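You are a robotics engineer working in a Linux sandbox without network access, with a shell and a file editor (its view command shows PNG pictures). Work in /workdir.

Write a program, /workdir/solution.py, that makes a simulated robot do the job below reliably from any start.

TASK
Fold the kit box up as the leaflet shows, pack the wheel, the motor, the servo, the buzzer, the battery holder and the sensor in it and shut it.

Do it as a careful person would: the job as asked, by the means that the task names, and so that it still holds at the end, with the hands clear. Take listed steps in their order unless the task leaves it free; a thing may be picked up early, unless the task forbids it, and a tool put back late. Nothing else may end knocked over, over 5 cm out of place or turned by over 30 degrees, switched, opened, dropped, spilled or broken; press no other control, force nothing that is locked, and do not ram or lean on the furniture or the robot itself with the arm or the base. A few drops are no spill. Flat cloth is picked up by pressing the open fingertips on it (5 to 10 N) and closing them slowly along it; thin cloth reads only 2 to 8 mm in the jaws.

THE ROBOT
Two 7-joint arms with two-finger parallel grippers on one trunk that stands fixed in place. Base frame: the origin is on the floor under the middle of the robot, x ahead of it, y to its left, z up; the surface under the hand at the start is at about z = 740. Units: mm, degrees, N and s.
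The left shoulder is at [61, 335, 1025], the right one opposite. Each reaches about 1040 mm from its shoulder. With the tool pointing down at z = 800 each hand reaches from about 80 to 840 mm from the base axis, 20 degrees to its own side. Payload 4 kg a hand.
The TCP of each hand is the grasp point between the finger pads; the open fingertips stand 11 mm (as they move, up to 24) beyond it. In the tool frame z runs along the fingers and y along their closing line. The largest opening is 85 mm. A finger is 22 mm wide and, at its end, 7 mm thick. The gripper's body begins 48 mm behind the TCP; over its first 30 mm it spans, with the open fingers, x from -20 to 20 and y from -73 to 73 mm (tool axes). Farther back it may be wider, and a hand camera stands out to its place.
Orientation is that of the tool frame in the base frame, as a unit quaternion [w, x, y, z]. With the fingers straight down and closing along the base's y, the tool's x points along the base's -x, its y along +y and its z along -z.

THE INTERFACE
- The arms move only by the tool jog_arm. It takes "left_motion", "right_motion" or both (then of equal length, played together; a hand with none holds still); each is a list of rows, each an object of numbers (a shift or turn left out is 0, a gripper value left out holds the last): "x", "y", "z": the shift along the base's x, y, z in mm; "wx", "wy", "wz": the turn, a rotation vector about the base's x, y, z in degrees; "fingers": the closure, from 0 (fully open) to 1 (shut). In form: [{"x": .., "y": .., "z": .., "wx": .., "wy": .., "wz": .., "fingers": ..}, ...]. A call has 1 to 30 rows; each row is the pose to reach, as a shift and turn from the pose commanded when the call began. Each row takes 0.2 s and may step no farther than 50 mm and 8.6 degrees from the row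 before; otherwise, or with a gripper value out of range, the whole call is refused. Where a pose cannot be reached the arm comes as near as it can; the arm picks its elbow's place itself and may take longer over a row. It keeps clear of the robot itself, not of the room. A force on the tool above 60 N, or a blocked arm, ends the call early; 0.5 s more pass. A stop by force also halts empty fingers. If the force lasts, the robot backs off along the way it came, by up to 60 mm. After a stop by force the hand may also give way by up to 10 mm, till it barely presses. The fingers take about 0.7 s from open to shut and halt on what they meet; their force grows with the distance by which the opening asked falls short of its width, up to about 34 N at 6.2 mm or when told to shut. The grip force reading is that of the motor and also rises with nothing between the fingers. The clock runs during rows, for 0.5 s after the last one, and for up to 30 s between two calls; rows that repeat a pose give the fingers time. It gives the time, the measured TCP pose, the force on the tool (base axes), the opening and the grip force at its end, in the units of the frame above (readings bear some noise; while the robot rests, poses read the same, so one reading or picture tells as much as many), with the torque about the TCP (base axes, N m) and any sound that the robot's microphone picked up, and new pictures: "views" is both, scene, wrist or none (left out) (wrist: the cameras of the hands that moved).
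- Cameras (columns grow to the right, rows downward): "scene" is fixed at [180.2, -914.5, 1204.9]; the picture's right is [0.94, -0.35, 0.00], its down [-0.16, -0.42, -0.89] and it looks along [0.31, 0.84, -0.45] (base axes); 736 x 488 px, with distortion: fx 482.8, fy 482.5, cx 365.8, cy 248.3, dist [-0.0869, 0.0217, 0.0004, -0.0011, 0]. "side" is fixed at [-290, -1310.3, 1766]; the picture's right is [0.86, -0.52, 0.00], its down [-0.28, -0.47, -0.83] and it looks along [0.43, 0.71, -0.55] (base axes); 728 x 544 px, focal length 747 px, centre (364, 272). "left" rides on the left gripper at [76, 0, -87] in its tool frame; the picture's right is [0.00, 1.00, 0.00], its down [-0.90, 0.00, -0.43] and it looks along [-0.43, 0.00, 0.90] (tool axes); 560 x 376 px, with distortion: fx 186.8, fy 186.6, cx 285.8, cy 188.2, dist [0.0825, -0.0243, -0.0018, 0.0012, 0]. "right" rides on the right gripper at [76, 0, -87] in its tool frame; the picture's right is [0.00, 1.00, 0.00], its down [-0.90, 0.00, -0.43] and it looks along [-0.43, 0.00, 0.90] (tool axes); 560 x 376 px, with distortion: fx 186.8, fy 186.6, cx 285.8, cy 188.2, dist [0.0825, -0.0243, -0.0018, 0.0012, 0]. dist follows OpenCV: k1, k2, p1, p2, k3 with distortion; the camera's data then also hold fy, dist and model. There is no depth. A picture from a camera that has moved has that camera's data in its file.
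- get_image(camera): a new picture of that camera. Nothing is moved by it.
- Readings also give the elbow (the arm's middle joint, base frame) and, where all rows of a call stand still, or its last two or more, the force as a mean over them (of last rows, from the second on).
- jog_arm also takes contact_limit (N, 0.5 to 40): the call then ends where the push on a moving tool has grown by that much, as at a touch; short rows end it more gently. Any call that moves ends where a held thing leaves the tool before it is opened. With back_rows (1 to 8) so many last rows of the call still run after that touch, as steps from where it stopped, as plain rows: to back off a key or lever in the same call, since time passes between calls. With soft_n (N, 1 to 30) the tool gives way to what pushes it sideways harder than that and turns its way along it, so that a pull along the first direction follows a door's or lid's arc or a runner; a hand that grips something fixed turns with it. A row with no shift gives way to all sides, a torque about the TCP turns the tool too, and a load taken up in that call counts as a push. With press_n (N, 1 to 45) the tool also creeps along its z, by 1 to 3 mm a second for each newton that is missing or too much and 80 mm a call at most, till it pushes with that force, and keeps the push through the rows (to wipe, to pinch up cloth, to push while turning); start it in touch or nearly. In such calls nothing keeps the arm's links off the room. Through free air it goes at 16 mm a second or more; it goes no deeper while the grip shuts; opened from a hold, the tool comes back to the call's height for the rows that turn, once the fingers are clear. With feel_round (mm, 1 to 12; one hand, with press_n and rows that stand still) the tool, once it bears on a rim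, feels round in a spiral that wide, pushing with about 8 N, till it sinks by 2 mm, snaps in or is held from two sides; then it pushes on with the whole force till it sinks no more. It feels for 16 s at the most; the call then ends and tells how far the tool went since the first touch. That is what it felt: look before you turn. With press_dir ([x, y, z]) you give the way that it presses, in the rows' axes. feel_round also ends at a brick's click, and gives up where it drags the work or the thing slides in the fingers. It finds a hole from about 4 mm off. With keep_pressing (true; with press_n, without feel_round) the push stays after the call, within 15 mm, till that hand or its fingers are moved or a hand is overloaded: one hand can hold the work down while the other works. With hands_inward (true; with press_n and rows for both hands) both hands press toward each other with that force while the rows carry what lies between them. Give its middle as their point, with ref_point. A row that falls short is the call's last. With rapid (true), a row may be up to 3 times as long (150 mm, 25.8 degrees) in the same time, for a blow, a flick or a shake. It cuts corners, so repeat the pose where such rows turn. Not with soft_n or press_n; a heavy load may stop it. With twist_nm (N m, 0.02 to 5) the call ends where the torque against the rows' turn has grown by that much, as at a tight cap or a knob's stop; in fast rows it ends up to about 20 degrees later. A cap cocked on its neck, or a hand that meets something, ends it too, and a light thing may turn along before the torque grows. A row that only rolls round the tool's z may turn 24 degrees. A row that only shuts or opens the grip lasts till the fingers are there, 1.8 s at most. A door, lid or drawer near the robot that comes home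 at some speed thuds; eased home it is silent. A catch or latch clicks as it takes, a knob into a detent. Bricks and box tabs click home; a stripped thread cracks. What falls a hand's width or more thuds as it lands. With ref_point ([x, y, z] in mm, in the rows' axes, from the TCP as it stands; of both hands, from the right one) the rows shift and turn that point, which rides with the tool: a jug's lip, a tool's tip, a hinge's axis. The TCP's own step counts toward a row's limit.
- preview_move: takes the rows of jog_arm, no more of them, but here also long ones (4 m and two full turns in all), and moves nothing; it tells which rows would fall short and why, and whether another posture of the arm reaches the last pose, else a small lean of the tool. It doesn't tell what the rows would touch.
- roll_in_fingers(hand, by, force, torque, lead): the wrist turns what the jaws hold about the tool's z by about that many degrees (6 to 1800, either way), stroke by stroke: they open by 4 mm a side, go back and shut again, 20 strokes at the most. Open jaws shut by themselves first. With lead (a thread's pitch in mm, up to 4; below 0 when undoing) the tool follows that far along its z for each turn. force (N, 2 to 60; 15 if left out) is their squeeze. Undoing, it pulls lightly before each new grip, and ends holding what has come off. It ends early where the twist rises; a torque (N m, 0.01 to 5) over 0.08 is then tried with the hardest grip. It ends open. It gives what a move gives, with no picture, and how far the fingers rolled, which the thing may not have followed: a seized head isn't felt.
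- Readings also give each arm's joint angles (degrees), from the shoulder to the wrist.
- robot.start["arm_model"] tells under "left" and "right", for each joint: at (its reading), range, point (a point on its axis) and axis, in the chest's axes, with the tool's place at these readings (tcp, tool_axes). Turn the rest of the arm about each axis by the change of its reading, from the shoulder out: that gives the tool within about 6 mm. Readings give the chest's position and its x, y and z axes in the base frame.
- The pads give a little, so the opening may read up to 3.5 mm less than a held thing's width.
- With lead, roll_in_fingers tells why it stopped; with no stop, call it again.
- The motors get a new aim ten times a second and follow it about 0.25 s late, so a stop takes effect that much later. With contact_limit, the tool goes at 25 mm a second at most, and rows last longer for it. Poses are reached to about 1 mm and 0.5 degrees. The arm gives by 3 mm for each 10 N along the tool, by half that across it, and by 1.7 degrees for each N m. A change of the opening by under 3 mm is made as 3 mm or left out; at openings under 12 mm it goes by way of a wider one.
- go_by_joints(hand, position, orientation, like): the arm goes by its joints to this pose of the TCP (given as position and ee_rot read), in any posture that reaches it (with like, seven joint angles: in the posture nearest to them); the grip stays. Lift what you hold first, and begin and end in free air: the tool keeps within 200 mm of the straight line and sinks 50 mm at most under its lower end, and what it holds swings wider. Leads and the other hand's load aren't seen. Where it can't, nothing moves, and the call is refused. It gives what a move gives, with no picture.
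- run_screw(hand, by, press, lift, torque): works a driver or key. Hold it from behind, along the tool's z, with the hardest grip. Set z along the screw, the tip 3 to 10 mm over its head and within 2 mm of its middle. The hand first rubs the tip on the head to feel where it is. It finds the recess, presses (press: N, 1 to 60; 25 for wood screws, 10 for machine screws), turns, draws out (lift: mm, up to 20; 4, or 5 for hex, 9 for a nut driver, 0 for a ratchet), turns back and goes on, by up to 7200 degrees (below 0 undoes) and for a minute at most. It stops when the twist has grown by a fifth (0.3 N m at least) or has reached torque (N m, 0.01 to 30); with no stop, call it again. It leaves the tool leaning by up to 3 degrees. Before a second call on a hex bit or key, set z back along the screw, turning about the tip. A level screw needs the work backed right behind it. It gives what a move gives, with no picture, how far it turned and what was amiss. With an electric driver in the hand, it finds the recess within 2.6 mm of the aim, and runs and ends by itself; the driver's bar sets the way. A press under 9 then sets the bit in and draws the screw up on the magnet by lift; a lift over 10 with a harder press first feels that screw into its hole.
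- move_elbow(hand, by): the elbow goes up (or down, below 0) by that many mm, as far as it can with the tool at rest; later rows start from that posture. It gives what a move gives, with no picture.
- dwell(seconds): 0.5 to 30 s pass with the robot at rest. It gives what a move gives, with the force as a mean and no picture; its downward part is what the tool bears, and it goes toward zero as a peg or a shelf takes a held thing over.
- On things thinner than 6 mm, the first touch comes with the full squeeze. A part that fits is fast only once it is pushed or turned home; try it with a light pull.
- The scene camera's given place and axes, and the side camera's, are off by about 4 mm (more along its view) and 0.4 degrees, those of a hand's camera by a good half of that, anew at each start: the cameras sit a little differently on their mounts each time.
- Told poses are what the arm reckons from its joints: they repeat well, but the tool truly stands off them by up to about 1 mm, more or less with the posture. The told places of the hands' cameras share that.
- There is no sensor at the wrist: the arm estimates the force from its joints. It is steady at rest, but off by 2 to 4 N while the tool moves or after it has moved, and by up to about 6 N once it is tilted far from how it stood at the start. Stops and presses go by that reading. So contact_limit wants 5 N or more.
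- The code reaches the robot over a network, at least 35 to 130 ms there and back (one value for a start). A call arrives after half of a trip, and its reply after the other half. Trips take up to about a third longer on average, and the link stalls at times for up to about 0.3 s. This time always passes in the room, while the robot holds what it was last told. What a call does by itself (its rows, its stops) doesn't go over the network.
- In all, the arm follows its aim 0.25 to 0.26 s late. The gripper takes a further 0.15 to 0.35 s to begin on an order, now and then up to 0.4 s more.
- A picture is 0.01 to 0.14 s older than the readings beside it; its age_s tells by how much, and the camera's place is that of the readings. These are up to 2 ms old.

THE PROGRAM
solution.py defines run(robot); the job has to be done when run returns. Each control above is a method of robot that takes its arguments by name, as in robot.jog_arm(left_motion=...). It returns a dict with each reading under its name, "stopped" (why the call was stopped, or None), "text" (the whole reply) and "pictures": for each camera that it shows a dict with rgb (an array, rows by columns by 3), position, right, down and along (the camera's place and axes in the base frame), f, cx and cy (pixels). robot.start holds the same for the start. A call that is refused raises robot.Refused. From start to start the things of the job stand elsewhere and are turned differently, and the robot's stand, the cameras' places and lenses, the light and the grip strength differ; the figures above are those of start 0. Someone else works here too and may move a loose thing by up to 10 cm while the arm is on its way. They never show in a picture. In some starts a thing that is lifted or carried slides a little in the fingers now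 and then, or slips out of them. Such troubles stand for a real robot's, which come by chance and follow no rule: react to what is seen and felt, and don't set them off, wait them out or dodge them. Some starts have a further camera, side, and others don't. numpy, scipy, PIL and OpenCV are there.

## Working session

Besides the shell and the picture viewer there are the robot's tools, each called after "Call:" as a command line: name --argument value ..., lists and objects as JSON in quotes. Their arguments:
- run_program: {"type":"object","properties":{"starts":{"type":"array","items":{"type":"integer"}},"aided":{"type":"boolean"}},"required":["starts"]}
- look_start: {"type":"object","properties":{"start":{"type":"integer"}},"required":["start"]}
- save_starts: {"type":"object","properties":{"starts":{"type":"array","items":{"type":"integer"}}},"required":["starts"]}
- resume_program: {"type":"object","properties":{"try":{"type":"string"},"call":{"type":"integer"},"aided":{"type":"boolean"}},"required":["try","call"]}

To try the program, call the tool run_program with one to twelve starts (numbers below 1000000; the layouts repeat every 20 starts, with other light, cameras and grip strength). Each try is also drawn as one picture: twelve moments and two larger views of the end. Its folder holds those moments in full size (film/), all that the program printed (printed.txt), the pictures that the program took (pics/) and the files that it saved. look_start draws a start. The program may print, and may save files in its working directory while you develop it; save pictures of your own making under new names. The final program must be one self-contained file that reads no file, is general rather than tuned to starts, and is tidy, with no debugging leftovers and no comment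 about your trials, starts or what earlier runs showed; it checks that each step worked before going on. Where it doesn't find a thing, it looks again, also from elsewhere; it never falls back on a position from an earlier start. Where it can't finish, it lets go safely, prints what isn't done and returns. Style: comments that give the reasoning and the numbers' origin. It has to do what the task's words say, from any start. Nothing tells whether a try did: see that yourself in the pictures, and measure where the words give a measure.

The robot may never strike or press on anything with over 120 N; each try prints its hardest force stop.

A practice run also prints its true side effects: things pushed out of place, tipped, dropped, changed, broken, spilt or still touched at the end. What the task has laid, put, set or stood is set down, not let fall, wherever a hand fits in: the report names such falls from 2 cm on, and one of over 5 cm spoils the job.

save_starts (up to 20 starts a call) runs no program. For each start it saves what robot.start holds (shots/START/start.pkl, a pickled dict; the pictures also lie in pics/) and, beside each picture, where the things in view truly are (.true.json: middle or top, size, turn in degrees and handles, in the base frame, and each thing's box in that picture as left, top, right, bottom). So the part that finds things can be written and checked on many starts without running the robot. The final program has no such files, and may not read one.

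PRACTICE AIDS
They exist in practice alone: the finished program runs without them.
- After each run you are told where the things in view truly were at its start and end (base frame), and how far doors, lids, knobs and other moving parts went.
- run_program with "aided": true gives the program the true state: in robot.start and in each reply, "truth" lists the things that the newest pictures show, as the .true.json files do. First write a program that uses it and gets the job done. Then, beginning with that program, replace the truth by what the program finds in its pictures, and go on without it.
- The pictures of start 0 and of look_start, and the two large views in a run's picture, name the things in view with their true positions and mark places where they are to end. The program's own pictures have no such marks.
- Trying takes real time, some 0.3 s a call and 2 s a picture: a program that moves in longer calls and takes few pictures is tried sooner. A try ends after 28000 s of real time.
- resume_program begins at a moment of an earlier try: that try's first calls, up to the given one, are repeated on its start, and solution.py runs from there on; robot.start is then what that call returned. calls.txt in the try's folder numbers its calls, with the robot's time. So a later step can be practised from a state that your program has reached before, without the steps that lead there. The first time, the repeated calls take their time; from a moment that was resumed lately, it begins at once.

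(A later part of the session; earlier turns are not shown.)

```bash
cd /workdir; sed -n 322,352p src/f_fold.py; cat src/g_run.py; cat dev/dbg.py; cat mkd mk sm
```

```text
        self.move("right", *poses, step=6)
        self.move("right", rake.at(width + 3, 22))

    def crease_side(self, s):
        rake = Rake(vec(s * 96.5, -35, 0), s * EX, EY, camera_out=s > 0, gap=0)
        peak = 155 if s < 0 else 163

        def arc(angle):
            return rake.at(42.5 * cos(angle) + HALF * sin(angle),
                           HALF + 42.5 * sin(angle) - HALF * cos(angle))
        # The finger climbs with the edge: pushed level, a side under 45 degrees would jam on it.
        self.move("right", rake.at(55.5, 22), rake.at(50, 14), rake.at(29, 33), rake.at(17, 39),
                  *map(arc, np.linspace(90, peak, 7)), step=12)
        self.arms.wait(SET_TIME + 1)
        self.move("right", *map(arc, np.linspace(peak - 15, 80, 5)), rake.at(42.5, 35),
                  rake.at(52.5, 100), step=25)
        # Pressed on the flat ends of the blank meanwhile, the ears are left bent outward.
        self.expect({("ear", s, -1): -12, ("ear", s, 1): -12})

    def ear_pose(self, s, e, angle, gap):
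        """The fingers over an ear's end from above, the ear being turned in by `angle`."""
        way = vec(-s * sin(angle), e * cos(angle), 0)
        azimuth = 90 * e + s * e * angle + (180 if s > 0 else 0)
        return tips(vec(s * 97, e * 88, 22) + 46 * way, down(azimuth), gap)

    def turn_ear_in(self, s, e, peak=148):
        side, now = "left" if e > 0 else "right", self.box["ear", s, e]
        self.hold_floor(*(HOLD_AT_BACK if e > 0 else HOLD_AT_FRONT))
        start = self.ear_pose(s, e, now, 50)
        self.travel(side, start.raised(80))
        self.move(side, start)
# ---------------------------------------------------------------------------- the job


class Job(Packer):
    def steps(self):
        """Yields each step's name, what does it, and what tells whether it has worked."""
        def seen_from(side, goal):
            return lambda: self.folded([self.overview(side)], goal)

        def seen_in_profile(goal):
            return lambda: self.folded([self.view_from("left", 0, 150, 170, 0)], goal)
        sides = {1: "far", -1: "near"}
        yield "finding the box", self.find, lambda: self.room is not None
        yield ("finding the box with the left camera", self.aim_left_camera,
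               lambda: self.look([self.arms.view("left")]) > 0.5)
        yield "making room", self.make_room, lambda: self.lies_at("right", *self.room)
        for s, name in sides.items():
            yield (f"the {name} side", partial(self.fold_side, s),
                   seen_from("right", {("side", s): 86}))
        for e, end, side in ((-1, "back", "right"), (1, "front", "left")):
            for s, name in sides.items():
                yield (f"the {name} {end} ear", partial(self.turn_ear_in, s, e),
                       seen_from(side, {("ear", s, e): 86}))
        yield "the front wall", self.raise_front, seen_in_profile({"front": 48})
        yield "creasing its top", self.crease_roll, seen_in_profile({"front": 30, "top": 53})
        yield "rolling and locking it", self.roll_front, self.front_locked
        yield "the back wall and lid", self.raise_back, self.lid_stands
        yield "moving the box", self.shift_box, lambda: self.lies_at("left", *self.wing_room())
        for s, name in sides.items():
            yield (f"the lid's {name} wing", partial(self.fold_wing, s),
                   partial(self.wing_is_square, s))
        yield ("the lid's flap", self.turn_flap,
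               lambda: self.folded([self.view_from("right", 0, -240, 280, 0)], {"flap": 60}))
        for part in PARTS:
            yield f"packing the {part.name}", partial(self.pack, part), partial(self.lies_packed, part)
        yield "keeping all six parts in", self.pack_strays, lambda: all(map(self.lies_packed, PARTS))
        yield "shutting the lid", self.shut_lid, self.is_shut

    def free_hands(self):
        """The working hand goes first, so that the box is still held as it draws back."""
        for side in sorted(HANDS, key=lambda side: side in self.arms.holding):
            with suppress(Mishap):
                self.arms.free(side)
            with suppress(Mishap):
                self.arms.lift(side, max(TABLE + 150 - self.arms.aim[side].position[2], 0))

    def do(self, action, check):
        for _ in range(TRIES):
            try:
                action()
            except Mishap as mishap:
                print("Freeing the hands:", mishap)
                self.free_hands()
            with suppress(Mishap):
                if check():
                    return
                # The next try takes a new hold, and so begins with a new look.
                self.release()
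        raise GiveUp(f"it hasn't worked in {TRIES} tries")


def run(robot):
    job = Job(robot)
    steps = list(job.steps())
    for index, (name, action, check) in enumerate(steps):
        try:
            job.do(action, check)
        except GiveUp as reason:
            job.free_hands()
            print(f"Stopped at {name}: {reason}.")
            print("Not done:", "; ".join(name for name, *_ in steps[index:]))
            return
    print("The box is folded, packed and shut.")


import pickle, base64, time, traceback
LOG=None
def log(*a):
    global LOG
    if LOG is None: LOG=open('log.txt','w',buffering=1)
    LOG.write(' '.join(map(str,a))+'\n')
SH={'left side':('side',1),'right side':('side',-1),'left front ear':('ear',1,1),'right front ear':('ear',-1,1),'left back ear':('ear',1,-1),'right back ear':('ear',-1,-1),'front wall':'front','wall top':'top','inner wall':'inner','back wall':'back','lid':'lid','left lid wing':('wing',1),'right lid wing':('wing',-1),'lid flap':'flap'}
def short(k): return k if isinstance(k,str) else k[0]+''.join('+' if x>0 else '-' for x in k[1:])
class Spy:
    def __init__(s,robot,n=0): s.r=robot; s.start=robot.start; s.Refused=robot.Refused; s.n=n; s.T={}; s.things={}; s.peak=0; s.elbow=0; s.t=0; s.verbose=0
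    def __getattr__(s,name):
        def call(**k):
            try: r=getattr(s.r,name)(**k)
            except s.r.Refused as e: s.n+=1; log('  REFUSED',s.n,name,str(e)[:200]); raise
            s.n+=1; s.t=r.get('t',s.t)
            t=r.get('truth') or []
            if isinstance(t,dict): t=t.get('things',t)
            for x in t:
                s.things[x['name']]=x
                if x['name']=='kit box': s.T.update(x=x['centre'][0],y=x['centre'][1],yaw=wrap(x['yaw']-180))
                elif x['name'][8:] in SH: s.T[SH[x['name'][8:]]]=x['now']
            known=('hardest press','taken','stops so far','left_','right_','chest','truth','text','pictures','stopped','left joints allow','right joints allow')
            for key,v in r.items():
                if key!='t' and not key.startswith(known): log('  NOTE',s.n,key[:50],':',str(v)[:130])
            if r.get('stopped'): log('  STOP',s.n,r['stopped'][:110])
            if name!='get_image':
                F={h:np.linalg.norm(r[h+'_ft_force']) for h in HANDS if h not in s.job.arms.holding}
                s.peak=max([s.peak,*F.values()]); s.elbow=max(s.elbow,r['left_elbow'][1])
                if s.verbose:
                    old=s.__dict__.get('vT',{}); s.verbose=0
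                    for c in CAMS:
                        try: p=s.get_image(camera=c)['pictures'][c]; cv2.imwrite(f'v{s.n}_{c}.png',np.asarray(p['rgb'])[...,::-1])
                        except s.r.Refused: pass
                    s.verbose=1; s.vT={**old,**s.T}
                    log('   ',s.n,name[:3],f"e{r['left_elbow'][1]:.0f}",*[f"{h[0]}{np.round(r[h+'_ft_force']).astype(int).tolist()}g{r[h+'_finger_gap']:.0f}".replace(', ',',') for h in HANDS],*[f"{short(h)}={v:.0f}" for h,v in s.vT.items() if abs(v-old.get(h,999))>1])
            return r
        return call
def state(j): return {k:v for k,v in vars(j).items() if k not in('arms','box','seen','felt')}|dict(clicks=j.arms.clicks,box=j.box and j.box.values,aim={h:vars(p) for h,p in j.arms.aim.items()},holding=dict(j.arms.holding),kin={h:vars(k) for h,k in j.arms.kinematics.items()})
def restore(robot,blob):
    d=pickle.loads(base64.b64decode(blob)); j=Job.__new__(Job); a=j.arms=Arms.__new__(Arms)
    a.robot,a.reading,a.clicks=robot,robot.start,d.pop('clicks',2); a.aim={h:Pose(**p) for h,p in d.pop('aim').items()}; a.holding=d.pop('holding'); a.kinematics={}
    for h,k in d.pop('kin').items(): a.kinematics[h]=Kinematics.__new__(Kinematics); vars(a.kinematics[h]).update(k)
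    j.box=Box(0,0,0).changed(d.pop('box')); j.seen={}; j.felt={}; vars(j).update(d); return j
_look=Job.look
def look(j,views,*hinges,**kw):
    r=j.arms.robot; before=dict(j.box.values); out=_look(j,views,*hinges,**kw); T=dict(r.T)
    if kw: return out
    r.T.clear()
    with open('looks.pkl','ab') as f: pickle.dump(dict(n=r.n,step=r.step,before=before,after=j.box.values,T=T,hinges=hinges,kw=kw,mounts=j.mounts,views=[(v.camera,{k:(cv2.imencode('.png',np.asarray(x))[1] if k=='rgb' else x) for k,x in v.picture.items()}) for v in views]),f)
    b=j.box; d=vec(*[b[k]-before[k] for k in('x','y','yaw')]).round(1)
    log(f"  look {r.n} {b['x']:.0f},{b['y']:.0f},{b['yaw']:.1f} d{d.tolist()}",f"err{vec(*[b[k]-T[k] for k in('x','y','yaw')]).round(1).tolist()}" if 'x' in T else '',f"q{out:.2f}",*[f"{short(h)}={b[h]:.0f}"+(f"/{T[h]:.0f}" if h in T else '') for h in hinges],*[f"({short(h)} {T[h]:.0f})" for h in HINGES if h in T and h not in hinges and abs(T[h]-b[h])>3])
    return out
Job.look=look
_spot=spot_part
def spot_part(part,view,mount,middle,reach,box):
    r=SPY; s=_spot(part,view,mount,middle,reach,box); t=r.things.get(part.name)
    with open('parts.pkl','ab') as f: pickle.dump(dict(n=r.n,name=part.name,middle=middle,reach=reach,box=box.values,things=dict(r.things),mount=mount,pic={k:(cv2.imencode('.png',np.asarray(x))[1] if k=='rgb' else x) for k,x in view.picture.items()}),f)
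    e=''
    if t and s.merit>0: e=f"err{((s.place-t['centre'][:2])@turn(EZ,t['yaw'])[:2,:2]).round(1).tolist()},{wrap(s.yaw-t['yaw'],72 if part.name=='wheel' else 180):.0f} z{t['foot_top_z'][0]-TABLE:.0f} tilt{t['tilt']}"
    if s.merit>0 and s.ground==FLOOR: e+=f" in box {box.local(s.place).round().tolist()}"
    log(f"  see {r.n} {part.name[:3]} r{reach}",f"{s.merit:.2f} {s.place.round().tolist()} g{s.ground[0]:.0f}" if s.merit>0 else f"NONE {s.merit:.2f} {t and (t['centre'],t['tilt'])}",e)
    return s
_holds=Arms.holds_part
def holds(a,side):
    g=a.gap(side)
    if abs(g-a.__dict__.get('_g',0))>.5: log(f"  gap {a.robot.n} {g}")
    a._g=g; return _holds(a,side)
Arms.holds_part=holds
_feel=Arms.feel_down
def feel_down(a,side,pose,limit):
    h=_feel(a,side,pose,limit)
    if not(-1.5<h<(1.5 if limit==8 else 5)): log(f"  short {a.robot.n} {h:.1f} limit {limit}")
    return h
Arms.feel_down=feel_down
_of=outline_found
def outline_found(box,view,mount,panels):
    q=_of(box,view,mount,panels); log(f"  outline {SPY.n} {panels} {q:.2f}",{k:round(SPY.T.get(k,-1)) for k in('back','lid','flap')})
    with open('shut.pkl','ab') as f: pickle.dump((box.values,mount,view.picture),f)
    return q
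def print(*a): log('  PRINT',*a)
NAMES='find aim room far near ear+- ear-- ear++ ear-+ frontup crease roll back shift wing+ wing- flap pack-bat pack-whe pack-ser pack-mot pack-buz pack-sen all shut'.split()
def steps(j):
    def checked(check):
        def f():
            ok=check()
            if not ok: log('  CHECK FAILED',j.arms.robot.n)
            return ok
        return f
    S=list(j.steps()); assert len(S)==len(NAMES)
    return [(n,partial(j.do,a,checked(c))) for n,(_,a,c) in zip(NAMES,S)]
CAMS=('scene','side'); FROM=None; RESUME=None; UNTIL=None; VERBOSE=()
def run(robot):
    global SPY; SPY=spy=Spy(robot,RESUME[1] if RESUME else 0); j=restore(spy,RESUME[2]) if RESUME else Job(spy); spy.job=j; S={}; t0=time.time()
    todo=steps(j)
    if RESUME: todo=todo[[n for n,_ in todo].index(FROM or RESUME[0]):]
    try:
        for name,f in todo:
            S[name]=(spy.n,base64.b64encode(pickle.dumps(state(j))).decode()); pickle.dump(S,open('states.pkl','wb'))
            if name==UNTIL: break
            spy.step=name; spy.peak=0; spy.elbow=0; spy.verbose=name in VERBOSE; n0=spy.n; log(f'# {name} call {n0} t={spy.t:.0f} real {time.time()-t0:.0f}'); out=f()
            if spy.elbow>340: log('  elbow',spy.elbow)
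            if spy.peak>25: log('  peak',round(spy.peak))
        log('# finished',spy.n,spy.t,round(time.time()-t0))
    except GiveUp as e: log('FAIL',e); j.free_hands()
    except Exception: log('FAIL',traceback.format_exc()[-600:])
_fe=Job.feel_edge
def feel_edge(j,side,rake,edge):
    b=j.box; _fe(j,side,rake,edge); log(f"  touch {SPY.n} {(j.box.origin-b.origin)@(b.axes@rake.out):.1f} F{np.linalg.norm(j.arms.force(side)[:2]):.0f}")
Job.feel_edge=feel_edge
#!/bin/bash
# mkd [until] [verbose steps] [run_dir step]
cd /workdir; cat src/[a-z]_*.py dev/dbg.py > solution.py
echo "UNTIL='$1'; VERBOSE='$2'.split(',')" >> solution.py
if [ -n "$3" ]; then python3 - "$3" "$4" >> solution.py <<'P'
import pickle,sys
n,b=pickle.load(open(f'runs/{sys.argv[1]}/states.pkl','rb'))[sys.argv[2]]
print(f"RESUME=({sys.argv[2]!r},{n},{b!r})"); print('resume at call',n,file=sys.stderr)
P
fi
python3 -m py_compile solution.py
#!/bin/bash
cd /workdir; cat "$@" > solution.py; python3 -m py_compile solution.py
#!/usr/bin/env python3
# brief of the logs: only what is unusual
import sys,glob,re
n=sys.argv[1] if len(sys.argv)>1 else sorted(glob.glob('/workdir/runs/*'))[-1].split('/')[-1][:3]
for d in sorted(glob.glob(f'/workdir/runs/{n}*')):
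    print('===',d.split('/')[-1]); step=''; last=None; oor=0
    for l in open(d+'/log.txt'):
        l=l.rstrip(); show=True
        if l.startswith('#'):
            step=l.split()[1]; show='finished' in l
        elif l.startswith('  look'):
            m=re.search(r'd\[(.*?)\]',l); dd=list(map(float,m.group(1).split(','))); m=re.search(r'err\[(.*?)\]',l); e=list(map(float,m.group(1).split(','))) if m else [0]*3
            q=float(re.search(r'q([\d.]+)',l).group(1)); pairs=[(int(a),int(b)) for a,b in re.findall(r'=(-?\d+)/(-?\d+)',l)]; un=re.findall(r'\((\S+) (-?\d+)\)',l)
            usual=dict(top=(88,96),inner=(83,92),flap=(-12,64),lid=(20,34),back=(10,48),front=(20,91)); odd=[k for k,v in un if not(k.startswith('ear') and (-32<=int(v)<=0 or 82<=int(v)<=91) or k in usual and usual[k][0]<=int(v)<=usual[k][1] or k.startswith('wing') and 85<=int(v)<=95)]
            show=max(abs(e[0]),abs(e[1]))>3.5 or abs(e[2])>1.3 or q<.55 or any(abs(a-b)>9 and not(b>150 or b in range(55,60)) for a,b in pairs) or odd or (max(map(abs,dd[:2]))>6 and step not in('room','far','near'))
            l=re.sub(r' \((\S+) (-?\d+)\)',lambda m:m.group(0) if m.group(1) in odd else '',l)
        elif 'hardest press' in l: show=False
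        elif l.startswith('  outline'): show=float(re.search(r'\] ([\d.]+)',l).group(1))<.9
        elif l.startswith('  see'):
            m=re.search(r'r\d+ ([\d.]+) .*err\[(.*?)\]',l); show=not m or float(m.group(1))<.08 or max(abs(float(x)) for x in m.group(2).split(','))>5; l=re.sub(r"NONE \{.*'centre': (\[.*?\]).*'tilt': (\d+).*",r'NONE \1 tilt \2',l)
        elif l.startswith('  gap'): show=abs(float(l.split()[2])-dict(bat=34,mot=22,buz=30,sen=22,whe=50,ser=42).get(step[5:],0))>1.5
        elif 'STOP' in l: show=not('held thing' in l and not step.startswith('pack') or 'as much as was asked' in l and re.search(r'row 1[6-9]',l))
        elif 'out of reach' in l:
            oor+=1; show=last!=step; last=step; l=re.sub(r'out of reach.*?\(row \d+:','OOR',l).replace(' (1 is at the shoulder)','')
        elif 'click, click' in l or 'clicks 2' in l or re.search(r'pinched 9\.[0-5]',l) or re.match(r'0\.[7-9]\d+ ',l): show=False
        if show: print(f'[{step}]',l.strip()[:170])
```

```bash
cd /workdir; cat src/e_arm.py src/f_pack.py
```

```text
# ---------------------------------------------------------------------------- the hands

OPEN = 85.0  # the widest opening
PAD = 11.0  # half a finger's width


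class Mishap(Exception):
    """A move was refused, or ended by a force; with the hands freed, the step may be tried again."""


class Pose:
    """The TCP's place, the tool's axes and the opening of the fingers."""

    def __init__(self, position, axes, gap):
        self.position, self.axes, self.gap = position, axes, gap

    def shifted(self, shift):
        return Pose(self.position + shift, self.axes, self.gap)

    def raised(self, height):
        return self.shifted(height * EZ)

    def backed(self, way):
        return self.shifted(-way * self.axes[:, 2])

    def opened(self, gap):
        return Pose(self.position, self.axes, gap)

    def on(self, box):
        """This pose of the box frame, in the base frame."""
        return Pose(box.origin + box.axes @ self.position, box.axes @ self.axes, self.gap)


def tip_depth(gap):
    """How far the fingertips stand beyond the TCP: they swing on 57 mm links as they close."""
    return 24.2 - 57.15 * (cos(5.8) - np.sqrt(1 - (gap / 2 / 57.15 - sin(5.8)) ** 2))


def tips(point, axes, gap=0.0, x=0.0, y=0.0):
    """The pose that puts the spot (x, y) of the plane of the fingertips at a point."""
    return Pose(point - axes @ vec(x, y, tip_depth(gap)), axes, gap)


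def down(azimuth, tilt=0.0):
    """Tool axes pointing down, the camera towards `azimuth`, then tilted to point towards +Y."""
    return turn(EX, tilt) @ turn(EZ, azimuth) @ np.diag([1.0, -1, -1])


def axes_from(y, z):
    return np.column_stack([np.cross(y, z), y, z])


class Kinematics:
    """An arm's joints, from the model that the robot gives at the start."""

    def __init__(self, start, side):
        model = start["arm_model"][side]
        chest, origin = np.array(start["chest axes"]).T, vec(*start["chest position"])
        self.zero, self.limits = vec(*model["at"]), np.array(model["range"], float)
        self.points = np.array(model["point"]) @ chest.T + origin
        self.axes = unit(np.array(model["axis"]) @ chest.T)
        self.tcp = chest @ model["tcp"] + origin
        self.tool = Rotation.from_matrix(chest @ np.array(model["tool_axes"]).T).as_matrix()

    def forward(self, joints):
        """The TCP's place and axes, and a point on each joint's axis with that axis."""
        r, t, points, axes = np.eye(3), np.zeros(3), [], []
        for point, axis, angle in zip(self.points, self.axes, joints - self.zero):
            points.append(r @ point + t)
            axes.append(r @ axis)
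            step = turn(axis, angle)
            r, t = r @ step, t + r @ (point - step @ point)
        return r @ self.tcp + t, r @ self.tool, np.array(points), np.array(axes)

    def posture(self, pose):
        """Joints for a pose with the elbow up, and how many degrees they keep from their ends."""
        joints = vec(30, 40, 0, 90, 0, 50, 0)
        for count in range(80):
            position, tool, points, axes = self.forward(joints)
            # 300 mm, about a link's length, counts as much as a radian.
            miss = np.r_[(pose.position - position) / 300, np.radians(to_rotvec(pose.axes @ tool.T))]
            slope = np.vstack([np.cross(axes, position - points).T / 300, axes.T])
            inverse = slope.T @ np.linalg.inv(slope @ slope.T + 1e-4 * np.eye(6))
            elbow_up = -0.3 * np.radians(joints[2]) * np.eye(7)[2] * (count < 60)
            step = inverse @ miss + (np.eye(7) - inverse @ slope) @ elbow_up
            joints = wrap(joints + np.degrees(step) * min(1, 0.3 / (abs(step).max() + 1e-9)))
            if abs(step).max() < 1e-4:
                break
        room = min((joints - self.limits[:, 0]).min(), (self.limits[:, 1] - joints).min())
        return joints, room if np.linalg.norm(miss) < 0.01 else -180.0


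class Arms:
    """Moves both hands through poses of the base frame, and keeps their newest readings."""

    def __init__(self, robot):
        self.robot, self.reading, self.clicks = robot, robot.start, 0
        self.kinematics = {side: Kinematics(robot.start, side) for side in HANDS}
        self.aim = {side: self.pose(side) for side in HANDS}
        self.holding = {}  # the force of each hand that holds the box down

    def pose(self, side):
        w, x, y, z = self.reading[side + "_ee_rot"]
        return Pose(vec(*self.reading[side + "_position"]),
                    Rotation.from_quat([x, y, z, w]).as_matrix(), self.gap(side))

    def gap(self, side):
        return float(self.reading[side + "_finger_gap"])

    def force(self, side):
        return vec(*self.reading[side + "_ft_force"])

    def call(self, control, **arguments):
        try:
            self.reading = control(**arguments)
        except self.robot.Refused as refusal:
            raise Mishap(str(refusal)) from refusal
        self.clicks += str(self.reading.get("heard")).count("click")

    def take_stock(self, side):
        """Rows count from the robot's own aim, which stops and presses shift: start afresh."""
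        self.aim[side] = self.pose(side).opened(self.aim[side].gap)

    def move(self, paths, step=45.0, twist=8.0, **options):
        """Plays a list of poses for each hand in `paths`; returns why it stopped, or None."""
        rows = {side: [] for side in paths}
        for goals in zip(*paths.values()):
            starts = [(rows[side] or [self.aim[side]])[-1] for side in paths]
            legs = [(b.position - a.position, to_rotvec(b.axes @ a.axes.T))
                    for a, b in zip(starts, goals)]
            count = 1 + int(max(max(np.linalg.norm(shift) / step, np.linalg.norm(spin) / twist)
                                for shift, spin in legs))
            for side, a, b, (shift, spin) in zip(paths, starts, goals, legs):
                rows[side] += [Pose(a.position + shift * k, from_rotvec(spin * k) @ a.axes, b.gap)
                               for k in np.arange(1, count + 1) / count]
        while any(rows.values()):
            stopped = self.jog({side: rows[side][:30] for side in rows}, options)
            if stopped and "contact_limit" in options:
                return stopped
            if stopped and "held thing left" in stopped:
                # A panel that slides off the fingers reads as a lost load: go on from that row.
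                done = int(re.search(r"row (\d+)", stopped).group(1)) - 1
                return self.move({side: rows[side][done:] for side in rows}, step, twist, **options)
            if stopped:
                raise Mishap(stopped)
            rows = {side: rows[side][30:] for side in rows}
        return None

    def jog(self, batch, options):
        motions = {}
        for side, poses in batch.items():
            aim = self.aim[side]
            motions[side + "_motion"] = [dict(zip(
                ("x", "y", "z", "wx", "wy", "wz", "fingers"),
                map(float, (*(p.position - aim.position), *to_rotvec(p.axes @ aim.axes.T),
                            np.clip(1 - p.gap / OPEN, 0, 1))))) for p in poses]
        self.call(self.robot.jog_arm, **motions, **options)
        for side, poses in batch.items():
            self.aim[side] = poses[-1]
            short = any(key.startswith(side + " hand out of reach") for key in self.reading)
            if self.reading["stopped"] or short:
                self.take_stock(side)
        return self.reading["stopped"]

    def travel(self, side, pose):
        """Goes through free air by the joints, so that each step begins in a known posture."""
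        joints, _ = self.kinematics[side].posture(pose)
        x, y, z, w = map(float, Rotation.from_matrix(pose.axes).as_quat())
        self.call(self.robot.go_by_joints, hand=side, position=pose.position.tolist(),
                  orientation=[w, x, y, z], like=joints.tolist())
        self.take_stock(side)
        if self.reading["stopped"]:
            raise Mishap(self.reading["stopped"])
        self.move({side: [pose]})

    def wait(self, seconds):
        self.call(self.robot.dwell, seconds=seconds)

    def hold(self, side, force, sideways=(0, 0, 0)):
        """Presses straight down with the fingers, from just above, and keeps pressing."""
        press = dict(press_n=force, keep_pressing=True, press_dir=[0, 0, -1])
        self.holding[side] = force
        self.move({side: [self.aim[side]] * 6}, **press)
        self.ease(side, sideways)

    def ease(self, side, sideways):
        """A tilted tool gives sideways as it presses; shifts it till only `sideways` is felt."""
        press = dict(press_n=self.holding[side], keep_pressing=True, press_dir=[0, 0, -1])
        for _ in range(2):
            # The arm gives about 0.55 mm a newton; a little less keeps this from overshooting.
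            shift = 0.45 * (self.force(side) - sideways) * vec(1, 1, 0)
            self.move({side: [self.aim[side].shifted(shift)] * 3}, **press)

    def slide(self, goals):
        """Presses lightly on the card, from just above, draws it along to the goals and lifts off.

        The pads hold better than the table does; under a hard press the card would judder.
        """
        press = dict(press_n=12, press_dir=[0, 0, -1])
        self.move({side: [self.aim[side]] * 8 for side in goals}, keep_pressing=True, **press)
        self.move({side: [goal] * 2 for side, goal in goals.items()}, step=8, twist=1.5, **press)
        self.move({side: [goal.raised(12), goal.raised(30)] for side, goal in goals.items()})
        for side in goals:
            self.take_stock(side)

    def let_go(self, side, height):
        """Lifts a holding hand, undoing the sideways shift as the load falls: else it drags."""
        spring = 0.6 * self.holding.pop(side)
        aim = self.aim[side]
        shift = (self.pose(side).position - aim.position) * vec(1, 1, 0)
        self.move({side: [aim.raised(spring / 2).shifted(shift * 0.25),
                          aim.raised(spring).shifted(shift * 0.75),
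                          aim.raised(spring + 8).shifted(shift)]})
        self.take_stock(side)
        if height:
            self.lift(side, height)

    def lift(self, side, height):
        self.move({side: [self.aim[side].raised(height)]})

    def feel_down(self, side, pose, limit):
        """Lowers the hand to a pose or a touch; returns how far above the pose it ends."""
        self.move({side: [pose]}, step=4, contact_limit=limit)
        return self.pose(side).position[2] - pose.position[2]

    def holds_part(self, side):
        """No part is thinner than 17 mm, and card no thicker than 10."""
        return self.aim[side].gap == 0 and self.gap(side) > 14

    def free(self, side):
        """Sets down what the hand holds, opens it a little and draws it back along the fingers."""
        if side in self.holding:
            self.let_go(side, 0)
        self.take_stock(side)
        if self.holds_part(side):
            self.feel_down(side, self.aim[side].raised(-100), 6)
        loose = self.aim[side].opened(min(self.gap(side) + 12, OPEN))
        self.move({side: [loose]})
        self.move({side: [loose.backed(80)]}, step=15)

    def view(self, camera):
        return View(camera, self.robot.get_image(camera=camera)["pictures"][camera])


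# ---------------------------------------------------------------------------- packing

# The folded walls, seen from above.
WALLS = [block(-98, -95, -90, 93), block(95, 98, -90, 93), block(-98, 98, 84, 93),
         block(-98, 98, -93, -87)]
# Places in front of the left arm to look for parts from, each with the camera's azimuth.
LOOKOUTS = [(515, 260, 0), (455, 60, 0), (600, 280, -90), (370, 280, -90), (455, -120, 0)]
WAYS = disc(1, step=5).T


def clearance(shapes, places, obstacles):
    """How far convex shapes, set at each place, keep from convex obstacles; below 0 they overlap."""
    room, reach = np.full(places.shape[:-1], np.inf), places @ WAYS
    for shape in shapes:
        for obstacle in obstacles:
            gaps = (obstacle @ WAYS).min(0) - (shape @ WAYS).max(0) - reach
            room = np.minimum(room, gaps.max(-1))
    return room


def finger_room(gap, yaw, places, others):
    """A finger is 13 mm thick at the parts' height, and 31 mm at the walls' top."""
    def prints(thickness):
        return [turned(block(-PAD, PAD, s * gap / 2, s * (gap / 2 + thickness)), yaw)
                for s in (-1, 1)]
    return np.minimum(clearance(prints(13), places, others), clearance(prints(31), places, WALLS))


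class Packer(Folder):
    """Packs the parts with the left hand, on whose side they lie."""

    def __init__(self, robot):
        super().__init__(robot)
        self.seen = {}  # each part's newest sighting
        self.felt = {}  # where the hand has felt parts come to rest on the box's floor

    def view_of(self, place, azimuth, height):
        """A picture with the place in its middle: the camera looks back at the tool's axis."""
        self.arms.travel("left", tips(vec(*place, TABLE + height), down(azimuth), OPEN))
        return self.arms.view("left")

    def spot(self, part, view, middle, reach):
        """Notes where a part lies, or forgets its place if it isn't to be seen."""
        self.seen[part] = spot_part(part, view, self.mounts["left"], middle, reach, self.box)
        if self.seen[part].merit < 0:
            del self.seen[part]

    def look_in_box(self, parts):
        view = self.view_of(self.box.placed(0, -35), 90, 150)
        self.look([view])
        for part in parts:
            self.spot(part, view, self.box.placed(0, 0), 100)

    def search(self, part):
        """Looks from one place after another till the part is seen, noting others on the way."""
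        for x, y, azimuth in LOOKOUTS:
            if part not in self.seen:
                view = self.view_of(vec(x, y), azimuth, 220)
                for other in [other for other in PARTS if other not in self.seen]:
                    self.spot(other, view, vec(x, y), 280)
        if part not in self.seen:
            if part not in self.felt:
                raise GiveUp(f"the {part.name} isn't to be seen")
            self.seen[part] = self.felt[part]

    def neighbours(self, part):
        """The other parts' outlines in the box frame."""
        return [self.box.local(seen.outline) for other, seen in self.seen.items() if other is not part]

    def grip_room(self, part, grip):
        seen = self.seen[part]
        return finger_room(part.grips[grip] + 16, seen.yaw + grip - self.box["yaw"],
                           self.box.local(seen.place), self.neighbours(part))

    def free_place(self, part, grip):
        """The place nearest a part's slot with room for it and the fingers, and the hand's turn."""
        places, others = np.mgrid[-70:71, -64:61].reshape(2, -1).T, self.neighbours(part)
        later = [vec(*other.slot[:2]) + turned(other.outline, other.slot[2])
                 for other in PARTS[PARTS.index(part) + 1:]]
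        choices = []
        for yaw in (0, 90):
            body = [turned(part.outline, yaw - grip)]
            # The lid's wings and flap need 9 mm along the walls.
            room = np.min([finger_room(part.grips[grip] + 8, yaw, places, others),
                           clearance(body, places, others), clearance(body, places, WALLS) - 9], 0)
            # A part is seen and set down to about 2 mm; less room than that costs dear.
            cost = (np.linalg.norm(places - part.slot[:2], axis=1) + 10 * np.maximum(2 - room, 0)
                    + 3 * np.maximum(2 - clearance(body, places, later), 0))
            choices.append((cost.min(), *places[cost.argmin()], yaw))
        return min(choices)[1:]

    def hand_poses(self, part, grip):
        """The poses to take a part and to set it down in, as upright as the arm allows."""
        seen, width = self.seen[part], part.grips[grip]
        x, y, yaw = self.free_place(part, grip)

        def pose(place, ground, azimuth, lean, roll):
            # The fingertips stay 2.5 mm off the ground, however the tool leans.
            z = TABLE + ground[0] + 2.5 + PAD * abs(sin(lean)) + width / 2 * abs(sin(roll))
            return tips(vec(*place, z), down(azimuth) @ turn(EY, lean) @ turn(EX, roll), width)

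        def rating(pair):
            (a, room_a), (b, room_b) = map(self.arms.kinematics["left"].posture, pair)
            # The wrist can't pass its end, so the turn on the way has to be the short one.
            return min(room_a, room_b, 15) - 0.02 * abs(a[6] - b[6]) - 100 * (abs(a[6] - b[6]) > 150)

        def preference(pair):
            # The room's wall may stand as near as y = 480: the camera is best kept away from it.
            camera = pair[0].position + 76 * pair[0].axes[:, 0]
            return rating(pair) - 0.3 * max(camera[1] - 420, 0)
        for lean, roll in ((0, 0), (8, 0), (-8, 0), (0, 6), (0, -6),
                           (16, 0), (-16, 0), (0, 12), (0, -12)):
            best = max(((pose(seen.place, seen.ground, seen.yaw + grip + first, lean, roll),
                         pose(self.box.placed(x, y), FLOOR, self.box["yaw"] + yaw + second, lean, 0))
                        for first in (0, 180) for second in (0, 180)), key=preference)
            if rating(best) > 0:
                return best
        raise GiveUp(f"the {part.name} is out of reach")

    def pick_up(self, part, balked):
        """Returns the pose to set the part down in, or None if it isn't in the fingers.

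        `balked` lists the places and grips that have failed, so that another grip is tried there.
        """
        def best_grip():
            place = self.seen[part].place
            return max(part.grips, key=lambda grip: min(self.grip_room(part, grip), 3) - 8 * sum(
                grip == old and np.linalg.norm(place - there) < 8 for there, old in balked))
        arms, before = self.arms, self.seen[part]
        take, _ = self.hand_poses(part, best_grip())
        above = 75 if (abs(self.box.local(before.place)) < 170).all() else 55
        arms.travel("left", take.opened(OPEN).raised(above))
        # It may have been moved meanwhile, and from here it is seen much better.
        self.spot(part, arms.view("left"), before.place, 120)
        if part not in self.seen or np.linalg.norm(self.seen[part].place - before.place) > 20:
            return None
        grip = best_grip()
        take, put = self.hand_poses(part, grip)
        wide = take.opened(min(take.gap + np.clip(16 + self.grip_room(part, grip), 10, 20), OPEN))
        arms.travel("left", wide.raised(above - 15))
        short = arms.feel_down("left", wide, 8)
        # The board's edge may stop a finger up to 9 mm short; anything higher is a part or a wall.
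        if short < 10:
            take = take.raised(short + 5 if short > 2 else 0).opened(0)
            arms.move({"left": [take]})
            arms.move({"left": [take.raised(35)]}, step=12)
            if arms.holds_part("left"):
                return put
        arms.move({"left": [wide.raised(above)]})
        balked.append((self.seen[part].place, grip))
        return None

    def put_in(self, part, put):
        """Carries a part low up to the box, lifts it over the wall and sets it down."""
        arms, put, start = self.arms, put.opened(0), self.arms.aim["left"]
        here = self.box.local(start.position[:2])
        # At 155 mm from the box's middle, the hand may turn without touching the walls.
        before = start if abs(here).max() < 155 else Pose(
            vec(*self.box.placed(*here * 155 / abs(here).max()), start.position[2]), put.axes, 0)
        over = put.raised(68)
        path = [before, before.raised(over.position[2] - before.position[2]), over]
        for pose in path:
            arms.move({"left": [pose]}, step=30)
            if not arms.holds_part("left"):
                return
        short = arms.feel_down("left", put.raised(-4), 6)
        if not arms.holds_part("left"):
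            return
        if short > 30:
            # Higher than any part: the box isn't where it was.  The part goes back meanwhile.
            arms.move({"left": path[::-1] + [start]}, step=30)
            arms.feel_down("left", start.raised(-45), 6)
        else:
            yaw = self.seen[part].yaw + to_rotvec(put.axes @ start.axes.T)[2]
            self.felt[part] = Sighting(part, 1, put.position[:2], yaw, FLOOR)
        free = arms.aim["left"].opened(arms.gap("left") + 9)
        arms.move({"left": [free]})
        arms.move({"left": [free.raised(20), free.raised(80)]}, step=20)

    def lies_packed(self, part):
        """In the box, and 6 mm or more from its walls."""
        seen = self.seen.get(part)
        return bool(seen and seen.ground is FLOOR
                    and clearance([self.box.local(seen.outline)], np.zeros(2), WALLS) > 6)

    def strayed(self, part):
        """A part that fell into the box may take up the others' room."""
        off = np.linalg.norm(self.box.local(self.seen[part].place) - part.slot[:2])
        return (part not in self.felt and off > 12
                and max(self.grip_room(part, grip) for grip in part.grips) > 0)

    def pack(self, part):
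        """A part that is moved or slips out on the way is sought and taken again."""
        if self.arms.holding:
            self.travel("right", self.behind_lid(240))
            self.release()
        balked = []
        for attempt in range(6):
            self.search(part)
            if self.lies_packed(part) and not (attempt < 4 and self.strayed(part)):
                return
            put = self.pick_up(part, balked)
            if put:
                self.felt.pop(part, None)
                self.put_in(part, put)
                self.arms.lift("left", 60)
                self.look_in_box([part])

    def pack_strays(self):
        """Takes stock of the box, and fetches back what has left it."""
        self.look_in_box(PARTS)
        for part in PARTS:
            self.pack(part)
```

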